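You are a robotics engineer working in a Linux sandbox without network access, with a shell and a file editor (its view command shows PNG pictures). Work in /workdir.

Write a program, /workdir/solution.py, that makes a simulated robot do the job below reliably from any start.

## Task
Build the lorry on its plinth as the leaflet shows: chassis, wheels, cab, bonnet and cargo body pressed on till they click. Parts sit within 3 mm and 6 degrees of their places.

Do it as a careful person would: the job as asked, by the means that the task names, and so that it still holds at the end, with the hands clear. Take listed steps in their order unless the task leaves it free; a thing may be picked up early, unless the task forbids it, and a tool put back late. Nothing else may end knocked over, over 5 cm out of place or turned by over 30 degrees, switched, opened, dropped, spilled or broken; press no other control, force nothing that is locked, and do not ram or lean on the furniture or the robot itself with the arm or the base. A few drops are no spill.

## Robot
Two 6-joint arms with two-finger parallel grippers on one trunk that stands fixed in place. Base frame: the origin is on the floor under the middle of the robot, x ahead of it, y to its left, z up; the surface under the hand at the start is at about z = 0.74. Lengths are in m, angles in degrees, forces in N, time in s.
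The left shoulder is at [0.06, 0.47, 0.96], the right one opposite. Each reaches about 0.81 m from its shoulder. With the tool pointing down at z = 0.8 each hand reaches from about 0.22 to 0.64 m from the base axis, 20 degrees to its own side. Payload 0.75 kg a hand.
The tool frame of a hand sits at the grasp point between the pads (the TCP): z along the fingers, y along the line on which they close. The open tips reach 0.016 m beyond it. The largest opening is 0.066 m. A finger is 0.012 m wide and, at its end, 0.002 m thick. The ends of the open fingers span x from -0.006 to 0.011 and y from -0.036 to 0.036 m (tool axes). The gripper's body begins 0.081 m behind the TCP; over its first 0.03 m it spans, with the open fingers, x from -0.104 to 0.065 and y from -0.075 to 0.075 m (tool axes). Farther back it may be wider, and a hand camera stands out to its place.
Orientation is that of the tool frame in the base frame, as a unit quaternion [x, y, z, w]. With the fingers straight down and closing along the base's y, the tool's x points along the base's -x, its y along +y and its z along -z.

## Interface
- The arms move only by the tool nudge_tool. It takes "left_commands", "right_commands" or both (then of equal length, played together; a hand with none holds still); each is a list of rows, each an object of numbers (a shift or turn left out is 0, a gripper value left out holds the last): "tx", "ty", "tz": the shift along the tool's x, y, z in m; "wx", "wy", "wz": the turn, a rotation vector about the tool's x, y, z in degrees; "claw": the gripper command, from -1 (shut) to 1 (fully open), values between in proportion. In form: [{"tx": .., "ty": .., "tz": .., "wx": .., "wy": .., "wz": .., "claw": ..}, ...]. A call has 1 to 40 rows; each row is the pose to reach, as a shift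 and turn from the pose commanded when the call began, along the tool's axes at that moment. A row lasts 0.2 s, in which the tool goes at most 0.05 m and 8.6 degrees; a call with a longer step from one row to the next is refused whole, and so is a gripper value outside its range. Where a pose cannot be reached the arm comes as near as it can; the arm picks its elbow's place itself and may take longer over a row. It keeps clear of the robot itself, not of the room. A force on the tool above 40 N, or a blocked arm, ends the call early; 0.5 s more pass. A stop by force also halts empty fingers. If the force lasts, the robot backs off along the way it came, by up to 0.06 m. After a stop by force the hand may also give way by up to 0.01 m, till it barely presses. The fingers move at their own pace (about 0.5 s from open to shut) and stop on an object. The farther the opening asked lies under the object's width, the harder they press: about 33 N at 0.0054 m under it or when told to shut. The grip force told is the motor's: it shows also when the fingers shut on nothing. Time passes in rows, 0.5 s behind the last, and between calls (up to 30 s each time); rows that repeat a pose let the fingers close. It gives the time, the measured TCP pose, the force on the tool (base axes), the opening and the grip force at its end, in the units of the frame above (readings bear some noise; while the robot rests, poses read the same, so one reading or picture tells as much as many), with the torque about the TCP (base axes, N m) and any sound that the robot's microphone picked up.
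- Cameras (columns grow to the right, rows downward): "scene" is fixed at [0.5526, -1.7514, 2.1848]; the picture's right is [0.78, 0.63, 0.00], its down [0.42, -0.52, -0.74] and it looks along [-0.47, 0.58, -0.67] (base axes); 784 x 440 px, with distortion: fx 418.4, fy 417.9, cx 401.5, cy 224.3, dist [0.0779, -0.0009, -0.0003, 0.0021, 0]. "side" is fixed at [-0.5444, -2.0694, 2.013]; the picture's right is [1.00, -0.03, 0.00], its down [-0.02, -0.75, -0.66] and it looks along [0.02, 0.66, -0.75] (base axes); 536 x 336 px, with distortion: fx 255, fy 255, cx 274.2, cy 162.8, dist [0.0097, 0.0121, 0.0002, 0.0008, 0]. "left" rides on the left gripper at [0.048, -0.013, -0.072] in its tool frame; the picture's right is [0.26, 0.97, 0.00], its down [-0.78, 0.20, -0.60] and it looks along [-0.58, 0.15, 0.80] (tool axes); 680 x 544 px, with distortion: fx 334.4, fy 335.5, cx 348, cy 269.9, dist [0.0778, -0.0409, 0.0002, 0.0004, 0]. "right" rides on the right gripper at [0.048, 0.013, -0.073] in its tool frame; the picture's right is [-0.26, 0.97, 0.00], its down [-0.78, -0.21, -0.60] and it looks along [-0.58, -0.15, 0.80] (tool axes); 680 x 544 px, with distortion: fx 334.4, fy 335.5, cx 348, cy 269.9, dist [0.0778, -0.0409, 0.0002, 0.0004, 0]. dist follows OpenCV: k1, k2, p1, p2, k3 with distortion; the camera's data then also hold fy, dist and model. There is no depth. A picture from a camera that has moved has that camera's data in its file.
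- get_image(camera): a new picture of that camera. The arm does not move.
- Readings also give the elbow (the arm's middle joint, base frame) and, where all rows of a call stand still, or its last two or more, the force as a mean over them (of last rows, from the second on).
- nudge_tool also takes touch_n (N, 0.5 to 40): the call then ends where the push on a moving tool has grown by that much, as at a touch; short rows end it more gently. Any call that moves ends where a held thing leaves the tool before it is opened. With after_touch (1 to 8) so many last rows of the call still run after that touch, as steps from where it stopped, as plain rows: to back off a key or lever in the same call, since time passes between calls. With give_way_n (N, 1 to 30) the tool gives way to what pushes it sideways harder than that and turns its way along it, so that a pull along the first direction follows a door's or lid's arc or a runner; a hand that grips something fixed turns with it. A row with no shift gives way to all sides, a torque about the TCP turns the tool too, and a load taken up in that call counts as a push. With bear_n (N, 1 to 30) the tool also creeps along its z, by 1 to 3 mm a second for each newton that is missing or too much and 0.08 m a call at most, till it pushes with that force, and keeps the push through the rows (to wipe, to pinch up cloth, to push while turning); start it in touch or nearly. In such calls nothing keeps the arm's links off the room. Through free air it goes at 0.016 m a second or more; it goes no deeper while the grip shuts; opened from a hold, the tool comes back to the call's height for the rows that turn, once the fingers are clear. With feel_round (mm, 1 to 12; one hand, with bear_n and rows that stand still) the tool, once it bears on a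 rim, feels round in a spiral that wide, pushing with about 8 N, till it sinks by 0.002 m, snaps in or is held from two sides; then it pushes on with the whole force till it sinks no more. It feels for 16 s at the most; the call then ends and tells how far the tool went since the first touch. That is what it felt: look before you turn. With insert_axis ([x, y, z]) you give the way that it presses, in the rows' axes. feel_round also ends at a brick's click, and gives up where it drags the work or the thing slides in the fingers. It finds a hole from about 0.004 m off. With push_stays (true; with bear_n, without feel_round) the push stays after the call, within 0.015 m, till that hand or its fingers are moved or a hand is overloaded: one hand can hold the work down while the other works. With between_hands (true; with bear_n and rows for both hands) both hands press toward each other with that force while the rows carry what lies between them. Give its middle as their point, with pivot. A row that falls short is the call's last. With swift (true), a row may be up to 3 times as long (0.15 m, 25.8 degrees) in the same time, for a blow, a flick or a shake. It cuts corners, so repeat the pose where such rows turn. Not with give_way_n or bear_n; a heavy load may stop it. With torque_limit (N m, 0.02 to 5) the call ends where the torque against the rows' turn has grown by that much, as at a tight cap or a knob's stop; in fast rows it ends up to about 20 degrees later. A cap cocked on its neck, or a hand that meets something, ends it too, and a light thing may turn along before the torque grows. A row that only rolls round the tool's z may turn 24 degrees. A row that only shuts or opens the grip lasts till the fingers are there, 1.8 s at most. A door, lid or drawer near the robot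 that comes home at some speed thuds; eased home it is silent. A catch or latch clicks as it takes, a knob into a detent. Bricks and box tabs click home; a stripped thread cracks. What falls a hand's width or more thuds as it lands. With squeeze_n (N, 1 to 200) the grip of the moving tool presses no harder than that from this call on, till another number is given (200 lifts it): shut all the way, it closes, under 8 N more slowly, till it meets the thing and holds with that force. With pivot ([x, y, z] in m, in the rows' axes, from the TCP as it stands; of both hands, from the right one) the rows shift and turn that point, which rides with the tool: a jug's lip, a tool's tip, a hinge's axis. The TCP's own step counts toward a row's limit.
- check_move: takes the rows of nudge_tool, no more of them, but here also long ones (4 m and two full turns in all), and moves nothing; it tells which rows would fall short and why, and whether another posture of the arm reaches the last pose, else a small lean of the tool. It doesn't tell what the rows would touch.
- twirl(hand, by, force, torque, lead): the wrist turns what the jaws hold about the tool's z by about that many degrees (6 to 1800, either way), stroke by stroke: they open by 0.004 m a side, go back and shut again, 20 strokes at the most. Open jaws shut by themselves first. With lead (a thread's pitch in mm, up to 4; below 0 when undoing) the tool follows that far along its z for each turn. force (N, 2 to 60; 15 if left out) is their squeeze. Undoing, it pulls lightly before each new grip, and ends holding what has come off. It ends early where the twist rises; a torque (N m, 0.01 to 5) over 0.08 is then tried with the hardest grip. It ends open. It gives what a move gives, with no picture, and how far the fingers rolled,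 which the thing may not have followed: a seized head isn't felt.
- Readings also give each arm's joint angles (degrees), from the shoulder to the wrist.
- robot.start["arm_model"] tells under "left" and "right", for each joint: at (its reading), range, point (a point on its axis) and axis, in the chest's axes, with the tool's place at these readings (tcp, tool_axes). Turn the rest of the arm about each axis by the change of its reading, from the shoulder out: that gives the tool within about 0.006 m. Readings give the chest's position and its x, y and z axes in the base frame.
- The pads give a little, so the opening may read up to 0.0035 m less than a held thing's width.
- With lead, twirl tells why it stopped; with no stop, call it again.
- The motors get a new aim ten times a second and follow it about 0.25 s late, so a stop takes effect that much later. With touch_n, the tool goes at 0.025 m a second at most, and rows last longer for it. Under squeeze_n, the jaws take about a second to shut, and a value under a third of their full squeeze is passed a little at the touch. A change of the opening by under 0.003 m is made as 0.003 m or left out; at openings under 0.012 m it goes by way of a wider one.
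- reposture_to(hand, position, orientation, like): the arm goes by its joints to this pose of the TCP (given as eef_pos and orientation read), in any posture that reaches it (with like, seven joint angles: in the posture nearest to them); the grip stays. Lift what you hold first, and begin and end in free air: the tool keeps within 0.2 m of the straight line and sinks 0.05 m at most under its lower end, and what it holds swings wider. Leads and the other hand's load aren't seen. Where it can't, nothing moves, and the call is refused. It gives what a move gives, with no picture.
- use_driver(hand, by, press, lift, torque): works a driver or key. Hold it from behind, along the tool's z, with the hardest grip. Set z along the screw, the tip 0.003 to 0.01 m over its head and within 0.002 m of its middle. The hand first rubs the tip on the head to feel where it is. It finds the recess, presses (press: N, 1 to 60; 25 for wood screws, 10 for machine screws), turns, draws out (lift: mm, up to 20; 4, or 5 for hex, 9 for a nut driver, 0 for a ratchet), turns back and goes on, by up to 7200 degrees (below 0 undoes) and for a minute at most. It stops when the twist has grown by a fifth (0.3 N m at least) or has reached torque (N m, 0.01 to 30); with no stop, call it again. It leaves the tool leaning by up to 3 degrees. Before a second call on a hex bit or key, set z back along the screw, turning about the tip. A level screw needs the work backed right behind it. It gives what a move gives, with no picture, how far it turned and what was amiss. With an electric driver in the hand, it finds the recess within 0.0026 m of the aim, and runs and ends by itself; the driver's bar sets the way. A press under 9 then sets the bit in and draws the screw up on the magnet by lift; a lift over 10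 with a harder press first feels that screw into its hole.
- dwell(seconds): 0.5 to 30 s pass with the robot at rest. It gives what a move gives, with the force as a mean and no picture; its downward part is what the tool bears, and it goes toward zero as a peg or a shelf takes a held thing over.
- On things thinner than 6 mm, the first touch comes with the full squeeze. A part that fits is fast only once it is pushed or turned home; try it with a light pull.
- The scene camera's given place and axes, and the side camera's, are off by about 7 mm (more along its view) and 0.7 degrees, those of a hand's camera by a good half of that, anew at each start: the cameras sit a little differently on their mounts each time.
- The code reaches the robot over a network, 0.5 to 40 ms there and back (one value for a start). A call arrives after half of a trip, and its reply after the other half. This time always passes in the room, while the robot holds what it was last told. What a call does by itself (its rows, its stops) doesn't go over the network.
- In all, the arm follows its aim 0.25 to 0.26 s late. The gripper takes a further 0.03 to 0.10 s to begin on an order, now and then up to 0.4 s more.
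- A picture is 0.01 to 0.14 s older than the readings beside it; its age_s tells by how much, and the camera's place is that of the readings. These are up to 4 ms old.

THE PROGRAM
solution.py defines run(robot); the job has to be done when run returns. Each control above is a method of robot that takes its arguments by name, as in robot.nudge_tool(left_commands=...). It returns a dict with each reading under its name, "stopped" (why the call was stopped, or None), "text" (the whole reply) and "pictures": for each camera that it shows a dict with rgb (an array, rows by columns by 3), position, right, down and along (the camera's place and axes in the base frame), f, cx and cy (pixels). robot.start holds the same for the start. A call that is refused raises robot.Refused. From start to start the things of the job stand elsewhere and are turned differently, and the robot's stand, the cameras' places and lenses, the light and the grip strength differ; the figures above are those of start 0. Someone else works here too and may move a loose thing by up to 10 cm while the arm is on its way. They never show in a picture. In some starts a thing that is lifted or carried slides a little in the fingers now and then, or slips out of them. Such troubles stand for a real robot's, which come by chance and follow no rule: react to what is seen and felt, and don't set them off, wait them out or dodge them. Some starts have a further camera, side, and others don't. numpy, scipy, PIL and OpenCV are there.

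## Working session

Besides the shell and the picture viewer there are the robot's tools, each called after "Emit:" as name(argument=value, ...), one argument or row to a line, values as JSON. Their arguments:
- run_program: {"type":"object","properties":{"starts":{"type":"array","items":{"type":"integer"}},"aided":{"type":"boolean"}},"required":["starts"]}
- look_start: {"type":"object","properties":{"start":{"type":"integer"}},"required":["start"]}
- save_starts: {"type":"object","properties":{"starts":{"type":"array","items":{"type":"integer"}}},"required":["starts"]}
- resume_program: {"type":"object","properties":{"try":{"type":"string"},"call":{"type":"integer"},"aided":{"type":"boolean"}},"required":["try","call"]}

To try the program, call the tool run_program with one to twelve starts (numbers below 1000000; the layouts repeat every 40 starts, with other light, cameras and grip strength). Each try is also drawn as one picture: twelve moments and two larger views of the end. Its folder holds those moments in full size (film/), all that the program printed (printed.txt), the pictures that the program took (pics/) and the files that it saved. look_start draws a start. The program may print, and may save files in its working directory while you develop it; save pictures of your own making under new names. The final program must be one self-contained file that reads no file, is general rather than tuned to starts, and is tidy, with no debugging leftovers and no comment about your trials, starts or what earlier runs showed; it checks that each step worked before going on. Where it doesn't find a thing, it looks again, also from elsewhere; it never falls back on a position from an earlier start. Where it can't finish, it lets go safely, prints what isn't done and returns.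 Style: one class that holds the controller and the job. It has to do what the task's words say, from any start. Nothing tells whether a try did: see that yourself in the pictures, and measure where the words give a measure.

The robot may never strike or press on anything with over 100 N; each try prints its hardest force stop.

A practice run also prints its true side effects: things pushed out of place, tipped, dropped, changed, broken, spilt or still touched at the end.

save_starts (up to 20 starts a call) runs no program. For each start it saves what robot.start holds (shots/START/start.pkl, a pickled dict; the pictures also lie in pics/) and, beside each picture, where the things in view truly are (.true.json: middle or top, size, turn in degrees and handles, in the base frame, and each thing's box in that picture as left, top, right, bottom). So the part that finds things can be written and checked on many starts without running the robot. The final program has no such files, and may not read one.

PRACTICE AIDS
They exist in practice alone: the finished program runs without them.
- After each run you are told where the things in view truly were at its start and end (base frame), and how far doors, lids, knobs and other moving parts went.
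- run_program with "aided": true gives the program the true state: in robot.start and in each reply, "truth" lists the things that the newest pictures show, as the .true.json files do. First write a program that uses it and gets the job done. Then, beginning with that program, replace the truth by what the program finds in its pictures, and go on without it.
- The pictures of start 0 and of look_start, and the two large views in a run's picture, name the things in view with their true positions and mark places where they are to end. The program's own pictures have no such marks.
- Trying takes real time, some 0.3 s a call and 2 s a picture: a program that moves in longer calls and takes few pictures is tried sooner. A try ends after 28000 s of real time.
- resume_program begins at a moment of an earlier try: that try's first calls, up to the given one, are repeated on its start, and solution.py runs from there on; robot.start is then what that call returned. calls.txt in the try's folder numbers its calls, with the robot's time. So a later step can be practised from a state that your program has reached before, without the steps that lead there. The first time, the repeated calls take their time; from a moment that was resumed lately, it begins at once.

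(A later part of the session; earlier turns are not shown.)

```bash
cd /workdir && ls && wc -l src/*.py dev/*.py solution.py
```

```text
__pycache__
dev
pics
runs
shots
solution.py
src
start0
   173 src/a_geo.py
   142 src/b_parts.py
   156 src/c_see.py
   134 src/d_arm.py
   236 src/e_state.py
   207 src/f_find.py
   195 src/g_move.py
   132 src/h_plan.py
   419 src/i_job.py
    94 dev/ba.py
    90 dev/base0.py
     8 dev/build.py
    17 dev/cam.py
    24 dev/chk_find.py
    18 dev/chk_plan.py
    18 dev/dry.py
    48 dev/eng.py
    25 dev/fake.py
    18 dev/grip0.py
    29 dev/grip1.py
    53 dev/harness.py
    10 dev/kin.py
    23 dev/m0.py
   108 dev/models.py
    51 dev/replay.py
    15 dev/sheet.py
    31 dev/show.py
    24 dev/snap.py
    29 dev/stiff.py
    82 dev/t_exp.py
     7 dev/t_job.py
    20 dev/t_survey.py
    54 dev/testA.py
    26 dev/tone_stats.py
    15 dev/truth.py
    13 dev/up.py
  1856 solution.py
  4600 total
```

```bash
cd /workdir && cat src/a_geo.py src/b_parts.py
```

```text
from types import SimpleNamespace as Record

import cv2
import numpy as np
from scipy.linalg import block_diag
from scipy.spatial import ConvexHull, cKDTree
from scipy.spatial.transform import Rotation

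X, Y, Z = np.eye(3)
QUARTER_TURNS = Rotation.create_group('O').as_matrix()
DIRECTIONS = np.array([[np.sqrt(1 - h * h) * np.cos(2.4 * k), np.sqrt(1 - h * h) * np.sin(2.4 * k), h]
                       for k, h in enumerate(np.linspace(-0.99, 0.99, 100))])


# ---------------------------------------------------------------- poses (4 x 4, metres)

def unit(v):
    return v / np.maximum(np.linalg.norm(v, axis=-1, keepdims=True), 1e-12)


def turn(axis, degrees):
    return cv2.Rodrigues(unit(np.asarray(axis, float)) * np.radians(degrees))[0]


def pose(position=(0, 0, 0), rotation=np.eye(3)):
    T = np.tile(np.eye(4), np.broadcast_shapes(np.shape(position)[:-1], np.shape(rotation)[:-2]) + (1, 1))
    T[..., :3, :3], T[..., :3, 3] = rotation, position
    return T


def inverse(T):
    return pose(-T[:3, :3].T @ T[:3, 3], T[:3, :3].T)


def apply(T, points):
    return np.asarray(points) @ T[:3, :3].T + T[:3, 3]


def step(v):
    """The pose of a shift and a rotation vector."""
    return pose(v[:3], cv2.Rodrigues(np.array(v[3:6], float))[0])


def gap(A, B):
    """The shift and rotation vector that lead from A to B, in A's axes."""
    T = inverse(A) @ B
    return np.r_[T[:3, 3], Rotation.from_matrix(T[:3, :3]).as_rotvec()]


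def adjoint(T):
    """Carries a small motion given in T's own axes into the axes that T is given in."""
    R, p = T[:3, :3], T[:3, 3]
    return np.block([[R, np.cross(p, R.T).T], [np.zeros((3, 3)), R]])


# ---------------------------------------------------------------- shapes: unions of convex solids (millimetres)

def ring(axis, outline, level):
    return np.insert(np.asarray(outline, float), 'xyz'.index(axis), level, axis=1)


def prism(axis, outline, low, high, paint):
    return ring(axis, outline, low), ring(axis, outline, high), paint


def box(x, y, z, paint):
    return prism('z', [(x[0], y[0]), (x[1], y[0]), (x[1], y[1]), (x[0], y[1])], z[0], z[1], paint)


def rod(axis, at, radius, low, high, paint, tip=None):
    """A cylinder or, with a tip radius, a cone."""
    angles = np.arange(20) * np.pi / 10
    circle = np.c_[np.cos(angles), np.sin(angles)] * 1.006
    return ring(axis, at + circle * radius, low), ring(axis, at + circle * (tip or radius), high), paint


def mirrored(solids, axis='y'):
    flip = 1 - 2 * np.eye(3)['xyz'.index(axis)]
    return solids + [(a * flip, b * flip, paint) for a, b, paint in solids]


def shape(solids, spacing=0.001):
    """Face planes for ray casting and points along all edges."""
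    planes, corners, rows = [], [], []
    for index, (a, b, _) in enumerate(solids):
        a, b, n = a / 1000, b / 1000, len(a)
        a2, b2 = np.roll(a, -1, 0), np.roll(b, -1, 0)
        normals = unit(np.vstack([np.cross(b2 - a, b - a2), np.cross(a, a2).sum(0), np.cross(b, b2).sum(0)]))
        corners.append(np.vstack([a, b]))
        middles = np.vstack([(a + a2 + b + b2) / 4, a.mean(0), b.mean(0)])
        normals *= np.sign(((middles - corners[-1].mean(0)) * normals).sum(1))[:, None]
        planes.append(np.c_[normals, (normals * middles).sum(1)][np.arange(22) % (n + 2)])
        for i in range(n):
            for p, q, other in ((a[i], a2[i], n), (b[i], b2[i], n + 1), (a[i], b[i], (i - 1) % n)):
                length = np.linalg.norm(q - p)
                count = max(1, round(length / spacing))
                along = (np.arange(count)[:, None] + 0.5) / count
                facts = np.r_[unit(q - p), normals[i], normals[other], index, length / count]
                rows.append(np.c_[p + along * (q - p), np.tile(facts, (count, 1))])
    rows, every = np.vstack(rows), np.vstack(corners)
    return Record(planes=np.array(planes), corners=corners, paints=np.array([PAINTS.index(s[2]) for s in solids]),
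                  lows=np.array([c.min(0) for c in corners]), highs=np.array([c.max(0) for c in corners]),
                  low=every.min(0), high=every.max(0), size=np.linalg.norm(np.ptp(every, axis=0)),
                  points=rows[:, :3], tangents=rows[:, 3:6],
                  faces=rows[:, 6:12].reshape(-1, 2, 3), solid=rows[:, 12].astype(int), lengths=rows[:, 13],
                  lottery=np.arange(len(rows)) * 0.6180339887 % 1)


def centre(form):
    return (form.low + form.high) / 2


def cast(items, origin, rays):
    """First hit of each ray among (shape, pose) items: distance, item, paint and normal."""
    n = len(rays)
    hit = Record(t=np.full(n, 9.0), item=np.full(n, -1), paint=np.full(n, -1), normal=np.zeros((n, 3)))
    for index, (form, T) in enumerate(items):
        o, d = (origin - T[:3, 3]) @ T[:3, :3], rays @ T[:3, :3]
        slope = 1 / np.where(np.abs(d) < 1e-9, 1e-9, d)
        t0, t1 = (form.low - o) * slope, (form.high - o) * slope
        enter = np.minimum(t0, t1).max(1)
        some = np.flatnonzero((np.maximum(t0, t1).min(1) > np.maximum(enter, 0)) & (enter < hit.t))
        if not len(some):
            continue
        enter, leave = 0, 9
        for k in range(3):
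            t0, t1 = (np.outer(slope[some, k], side[:, k] - o[k]) for side in (form.lows, form.highs))
            enter, leave = np.maximum(enter, np.minimum(t0, t1)), np.minimum(leave, np.maximum(t0, t1))
        ray, solid = np.nonzero(leave > enter)
        ray, pairs = some[ray], np.arange(len(ray))
        rate = (form.planes[solid, :, :3] @ d[ray, :, None])[..., 0]
        reach = (form.planes[..., 3] - form.planes[..., :3] @ o)[solid] / np.where(rate == 0, 1e-12, rate)
        entries = np.where(rate < 0, reach, -9)
        face = entries.argmax(1)
        t = entries[pairs, face]
        good = np.flatnonzero((t > 0) & (t < np.where(rate < 0, 9, reach).min(1)) & (t < hit.t[ray]))
        good = good[np.argsort(-t[good])]
        ray, solid = ray[good], solid[good]
        hit.t[ray], hit.item[ray], hit.paint[ray] = t[good], index, form.paints[solid]
        hit.normal[ray] = form.planes[solid, face[good], :3] @ T[:3, :3].T
    return hit


def aspects(form, count=150):
    """For each of the DIRECTIONS: points that show on a shape from there, their paints and the area that shows."""
    spread = np.outer(np.arange(1, 1200), [0.7548776662, 0.5698402910]) % 1
    corners, seen = np.vstack(form.corners), []
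    for direction in DIRECTIONS:
        across = np.linalg.svd((corners - centre(form)) @ (np.eye(3) - np.outer(direction, direction)), full_matrices=False)[2][:2]
        flat, eye = (corners - centre(form)) @ across.T, centre(form) + 2 * direction
        rays = unit((flat.min(0) + spread * np.ptp(flat, axis=0)) @ across - 2 * direction)
        hit = cast([(form, np.eye(4))], eye, rays)
        some = np.resize(np.flatnonzero(hit.item == 0), count)
        seen.append((eye + rays[some] * hit.t[some, None], hit.paint[some], (hit.item == 0).mean() * np.ptp(flat, axis=0).prod()))
    points, paints, areas = map(np.array, zip(*seen))
    return Record(points=np.float32(points - centre(form)), paints=paints, areas=areas)


def rests(form, is_round):
    """The turns in which a shape lies on one of its large sides, each with the height of its middle."""
    hull, sides = ConvexHull(np.vstack(form.corners)), [[-Z, 0.0]]
    a, b, c = hull.points[hull.simplices.T]
    areas = np.linalg.norm(np.cross(b - a, c - a), axis=1)
    for k in np.argsort(-areas):
        normal = hull.equations[k, :3]
        same = [side for side in sides if (abs(side[0][2] - normal[2]) < 0.3 if is_round else side[0] @ normal > 0.93)]
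        if same:
            same[0][1] += areas[k]
        else:
            sides.append([normal, areas[k]])
    turns = [Rotation.align_vectors([-Z], [normal])[0].as_matrix() for normal, area in sides
             if area > 0.2 * max(side[1] for side in sides) or normal[2] == -1]
    return [(R, -((hull.points - centre(form)) @ R[2]).min()) for R in turns]


# ---------------------------------------------------------------- the kit (millimetres; x to the lorry's rear, z up)

# Log brightness and two log colour ratios of each paint, and how much light and shade spread them.
PALETTE = dict(
    mat=(4.5, -0.33, -0.02, 0.45, 0.07, 0.08), wood=(5.1, 0.10, -0.31, 0.35, 0.06, 0.08),
    slate=(4.8, -0.04, 0.03, 0.4, 0.06, 0.07), brass=(4.2, 0.21, -1.05, 0.6, 0.12, 0.35),
    steel=(5.1, -0.02, -0.05, 0.6, 0.08, 0.1), black=(4.25, -0.045, 0.0, 0.45, 0.07, 0.08),
    hole=(3.5, -0.08, -0.06, 0.45, 0.15, 0.25), tan=(4.95, 0.16, -0.51, 0.45, 0.07, 0.1),
    floor=(4.35, 0.21, -0.56, 0.45, 0.07, 0.12), glass=(4.8, -0.2, 0.13, 0.45, 0.07, 0.12),
    red=(4.6, 0.83, -0.5, 0.45, 0.2, 0.16), grey=(5.0, -0.07, 0.02, 0.4, 0.06, 0.07),
    iron=(4.55, -0.08, 0.01, 0.45, 0.07, 0.08), leather=(4.3, 0.37, -0.46, 0.45, 0.1, 0.12),
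    olive=(4.35, -0.085, -0.42, 0.45, 0.06, 0.12), blue=(4.5, -0.47, 0.68, 0.5, 0.12, 0.16),
    cream=(5.35, 0.02, -0.14, 0.35, 0.06, 0.08), amber=(4.85, 0.42, -0.73, 0.45, 0.2, 0.28),
    stand=(4.45, 0.16, -0.52, 0.5, 0.08, 0.13), tyre=(3.95, -0.02, -0.01, 0.45, 0.07, 0.08),
    grille=(4.0, -0.05, -0.18, 0.55, 0.14, 0.2), finger=(3.8, 0.0, -0.02, 0.5, 0.07, 0.09))
PAINTS = list(PALETTE)
TONES, SPREADS = np.array(list(PALETTE.values()), np.float32).reshape(-1, 2, 3).transpose(1, 0, 2)


def span(half, middle=0.0):
    return middle - half, middle + half


def peg(at, radius, low, high, paint):
    return [rod('z', at, radius, low, high - 1.5, paint), rod('z', at, radius, high - 1.5, high, paint, radius - 0.8)]


def hole(at, radius, level):
    return rod('z', at, radius, level - 0.02, level + 0.02, 'hole')


def bevelled(a, b, top, bottom=0.01):
    """The outline of a rectangle with its upper and lower corners cut."""
    return [(a[0] + bottom, b[0]), (a[1] - bottom, b[0]), (a[1], b[0] + bottom), (a[1], b[1] - top),
            (a[1] - top, b[1]), (a[0] + top, b[1]), (a[0], b[1] - top), (a[0], b[0] + bottom)]


def mat_solids(side):
    """A parts mat with its wheel cradles and, on the right, the slotted holders."""
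    solids = [prism('z', bevelled(span(165), span(165), 4.7, 4.7), 0, 8, 'mat')]
    for offset in (-1, 1):
        solids += [box(span(21, x), span(1.9, 128.2 * side + 11.7 * offset), (8, 25.4), 'stand') for x in CRADLES]
        solids += [box(span(2.8, x + 5.8 * offset), span(30, -18), (8, 16.7), 'stand') for x in HOLDERS if side < 0]
    return solids


def kit_solids():
    kit = {}
    kit['plinth'] = [box(span(155), span(72), (0, 11.7), 'slate')]
    for x, radius in ((-34.8, 4.7), (40.4, 3.3)):
        kit['plinth'] += [rod('z', (x, 0), 10.7, 11.7, 16.3, 'brass', 8), rod('z', (x, 0), 7.9, 16.3, 48, 'brass')]
        kit['plinth'] += peg((x, 0), radius, 48, 57, 'steel')
    kit['chassis'] = [box((-138.4, 144), span(19.9), (14.2, 24), 'black'),
                      box((-144, -138.4), span(43.7), (14.8, 22.8), 'black'), hole((-33, 0), 5.2, 24), hole((42, 0), 3.7, 24)]
    for x in (-98.1, 87.4):
        kit['chassis'] += [prism('y', bevelled(span(7, x), span(7, 7.6), 3.5, 3.5), -30.3, 30.3, 'black'),
                           rod('y', (x, 7.6), 3.3, -44.2, 44.2, 'steel')]
    for x, y, radius in ((-130.3, 12, 2.8), (-130.3, -12, 2.8), (-106.2, 0, 3.3), (-82.1, 0, 2.3), (-47.9, 0, 3.3),
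                         (-11.9, 0, 2.3), (13.1, 12, 2.8), (13.1, -12, 2.8), (62.1, 0, 3.3), (122.2, 0, 2.3)):
        kit['chassis'].append(rod('z', (x, y), radius, 24, 32, 'black', radius - 0.4))
    kit['wheel'] = [rod('z', (0, 0), 25.9, -6.6, 6.6, 'tyre'), rod('z', (0, 0), 15.2, 9, 9.15, 'tan'), hole((0, 0), 4, -9.1)]
    kit['wheel'] += mirrored([rod('z', (0, 0), 25.9, 6.6, 9.1, 'tyre', 23)], 'z')
    kit['radiator'] = [prism('x', bevelled(span(22), (0, 44.2), 6.1), -6.1, 6.1, 'tan'), rod('z', (0, 0), 2.9, 44, 46.8, 'steel'),
                       box(span(6.12), span(18), (6.6, 37.3), 'grille')]
    kit['engine'] = [box(span(21.9), span(12.9), (0, 24.1), 'iron'), box((-20.1, 7.8), span(9), (24.1, 30.3), 'red'),
                     rod('z', (15.3, 0), 6, 24.1, 35, 'black')]
    kit['cab'] = [box(span(29.9), span(45.9), (0, 8.8), 'tan'), box((-20.9, 26.6), span(43.1), (1, 8.9), 'floor'),
                  box((-30, -20.9), span(46), (0.1, 43.9), 'tan'), box((26.6, 30), span(46), (0.1, 72), 'tan'),
                  box((-27.7, -23.3), span(42.3), (43, 43.92), 'floor'), box((26.58, 30.02), span(22), (50.1, 64.1), 'black'),
                  hole((-18.8, 0), 3.4, 8.9), hole((17, 0), 2.5, 8.9), rod('z', (-11.8, -20.9), 2.4, 8.9, 18, 'black')]
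    kit['cab'] += mirrored([box(span(29), (43.1, 46.05), (0.1, 35.9), 'tan'), box((18.3, 29.9), (38.1, 45.9), (0.1, 71.9), 'tan'),
                            rod('z', (23.6, 40.1), 2.4, 71.9, 79, 'tan'), rod('z', (11.8, 14.8), 2, 8.9, 17.5, 'floor'),
                            rod('z', (11.8, 26.8), 2, 8.9, 17.5, 'floor')])
    kit['bonnet'] = [prism('x', bevelled(span(23.4), (43.7, 50), 6.2), -28.3, 35.3, 'tan')]
    kit['bonnet'] += mirrored([box((-28.3, 35.3), (20.4, 23.4), (0, 43.7), 'tan'), box((-28.2, 35.2), (17, 20.4), (6, 43.7), 'tan'),
                               rod('x', (40, 27.7), 5.2, -21.9, -15, 'black', 3), rod('x', (40, 27.7), 5, -22.2, -21.9, 'steel')])
    for (x0, z0), (x1, z1) in (((-35, 12.2), (-23, 22.2)), ((-23, 22.2), (19.1, 22.2)), ((19.1, 22.2), (35.2, 7.1))):
        kit['bonnet'] += mirrored([prism('y', [(x0, z0), (x1, z1), (x1, z1 - 2.5), (x0, z0 - 2.5)], 23.4, 52.1, 'black')])
    kit['steering'] = [rod('z', (0, 0), 7.4, 0, 3.2, 'black'), rod('z', (0, 0), 4.6, 3.2, 36, 'black')]
    for k in range(12):
        corners = [turn(Z, 30 * (k + j))[:2, 0] * radius for j, radius in ((0, 8), (0, 11.9), (1, 11.9), (1, 8))]
        kit['steering'].append(prism('z', corners, 36, 38.3, 'black'))
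    kit['seat'] = [box(span(12), span(12.7), (0, 9.7), 'black'), prism('y', bevelled(span(12), (9.7, 15.5), 2), -13, 13, 'leather'),
                   prism('y', bevelled((5.1, 12), (13, 44), 1.9), -12.2, 12.2, 'leather')]
    kit['windscreen'] = [box(span(2), span(42), (0, 38), 'tan')] + mirrored([box(span(2.02), (1.7, 37.9), (15, 35.1), 'glass')])
    kit['roof'] = [prism('x', [(-46, 0), (46, 0), (46, 8.2), (42.3, 11.6), (15.1, 13.6), (-15.1, 13.6), (-42.3, 11.6), (-46, 8.2)],
                         -29, 29, 'cream')] + [box((-28.2, -22.2), span(2.9, y), (12.6, 16), 'amber') for y in (-13, 0, 13)]
    kit['tank'] = [box(span(8.6), span(18.9), (0, 10), 'black'), prism('y', bevelled(span(9.9), (9.4, 31), 3.7, 3.7), -28, 28, 'grey')]
    kit['tank'] += mirrored([prism('y', bevelled(span(10.1), (9.2, 31.2), 3.8, 3.8), 15.5, 18.6, 'black')])
    kit['cargo'] = [box(span(60), span(49.9), (12.3, 15.9), 'olive'), box((-60.01, -56.1), span(50.01), (12.3, 48), 'olive'),
                    box(span(48), span(20), (0, 12.3), 'olive')] + peg((20, 0), 3.4, 15.9, 29.2, 'steel')
    kit['cargo'] += mirrored([box(span(59.9), (46.4, 50), (12.3, 40.1), 'olive'), box((49, 51.9), (42.2, 46.4), (15.9, 40), 'olive'),
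                              box((56.7, 59.8), (42.2, 46.4), (15.9, 40), 'olive')] + peg((-35, 22), 3.6, 15.9, 26.1, 'olive'))
    kit['drum'] = [rod('z', (0, 0), 14.2, 0, 42.4, 'blue'), hole((0, 0), 4, 0)]
    kit['tailgate'] = [box(span(2), span(46), (0, 26), 'olive')] + mirrored([box(span(2.02), (27.9, 38.2), (17.4, 23.4), 'red')])
    return kit


CRADLES, HOLDERS = (-118.1, -28), (98.3, 140.3)
ROUND = ('wheel', 'steering', 'drum')
REVERSIBLE = ('radiator', 'windscreen', 'tank', 'tailgate')
# The steps that end with a click, each with the point on its part where a fingertip can press it home.
CLICKS = {0: (3, 0, 24), 7: (0, 0, 8.9), 8: (3, 0, 50), 15: (0, 0, 15.9), **dict.fromkeys((1, 2, 3, 4), (0, 0, 9.1))}

# The leaflet's steps: part, its place on the plinth, its turn about x there, and the depth to which it engages.
STEPS = [('chassis', (-1.7, 0, 33.8), 0, 9),
         ('wheel', (-99.8, 39.8, 41.4), -90, 13.5), ('wheel', (85.7, 39.8, 41.4), -90, 13.5),
         ('wheel', (-99.8, -39.8, 41.4), 90, 13.5), ('wheel', (85.7, -39.8, 41.4), 90, 13.5),
         ('radiator', (-132, 0, 57.8), 0, 8), ('engine', (-95.9, 0, 57.8), 0, 8), ('cab', (-30.7, 0, 57.8), 0, 8),
         ('bonnet', (-96.8, 0, 51.8), 0, 50), ('steering', (-42.5, -20.9, 66.7), 0, 9),
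         ('seat', (-18.9, -20.8, 66.7), 0, 9), ('seat', (-18.9, 20.8, 66.7), 0, 9), ('windscreen', (-56.2, 0, 91.8), 0, 10),
         ('roof', (-30.2, 0, 129.8), 0, 7), ('tank', (11.4, 0, 57.8), 0, 8), ('cargo', (90.4, 0, 57.8), 0, 8),
         ('drum', (55.4, 22, 73.7), 0, 10), ('drum', (55.4, -22, 73.7), 0, 10), ('wheel', (110.4, 0, 82.8), 0, 13),
         ('tailgate', (144.7, 0, 73.7), 0, 24)]
CARRIERS = dict(steering=7, seat=7, windscreen=7, roof=7, drum=15, tailgate=15)
ON_RIGHT_MAT = (3, 4, 12, 13, 15, 16, 17, 18, 19)
FINDING_ORDER = (1, 2, 3, 4, 12, 19, 0, 7, 8, 15, 13, 18, 16, 17, 14, 6, 5, 10, 11, 9)
# The steps whose parts come in a cradle or holder: the place on the mat and the turn about x.
STANDS = {1: ((-118.1, 128.2, 34), -90), 2: ((-28, 128.2, 34), -90), 3: ((-118.1, -128.2, 34), 90),
          4: ((-28, -128.2, 34), 90), 12: ((140.3, -18, 8), 0), 19: ((98.3, -18, 8), 0)}

# Where each part can be pinched: the point between the fingertips, the closing axis, the width and a cost.
PINCHES = dict(
    chassis=[((x, 0, 18), Y, 39.8, abs(x + 4) / 20) for x in (-24, -4, 16)],
    wheel=[((0, 0, z), Y, 51.8, z / 4) for z in (0, 2)],
    radiator=[((0, 0, 30), X, 12.2, 0), ((0, 0, 28), Y, 44, 0.3)],
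    engine=[((0, 0, 15), Y, 25.8, 0), ((0, 0, 15), X, 43.8, 0.3)],
    cab=[((0, 0, 35), X, 60, 0), ((-25.5, 0, 34), X, 9.1, 0.6), ((28.3, 0, 62), X, 3.4, 1.5),
         ((0, 32, 34), X, 60, 2), ((0, -32, 34), X, 60, 2)]
    + [((x, y, z), Y, 3, 1.5) for x, z in ((-2, 28), (8, 30)) for y in (-44.5, 44.5)],
    bonnet=[((4, 0, 35), Y, 46.8, 0)],
    steering=[((0, 0, 35.5), Y, 23.5, 0), ((0, 0, 20), Y, 9.2, 1)],
    seat=[((7.5, 0, 38), Y, 24.4, 0), ((5.5, 0, 39), Y, 24.4, 0.4), ((0, 0, 9), Y, 26, 0.5), ((8.5, 0, 33), X, 6.9, 0.5), ((0, 0, 7), X, 24, 0.5)],
    windscreen=[((0, y, 29), X, 4, abs(y) / 40) for y in (-24, 0, 24)],
    roof=[((0, y, 6.5), X, 58, abs(y) / 30) for y in (-20, 0, 20)],
    tank=[((x, 0, 21), Y, 56, abs(x) / 10) for x in (-3, 0, 3)] + [((0, 0, 21), X, 19.8, 0)],
    cargo=[((-58, y, 37), X, 3.9, 0.2 + abs(y) / 40) for y in (-20, 0, 20)]
    + [((x, y, 29), Y, 3.6, abs(x) / 40) for x in (-25, 0, 25) for y in (-48.2, 48.2)],
    drum=[((0, 0, 30), Y, 28.4, 0), ((0, 0, 21), Y, 28.4, 0.3)],
    tailgate=[((0, y, 19), X, 4, abs(y) / 40) for y in (-20, 0, 20)])
```

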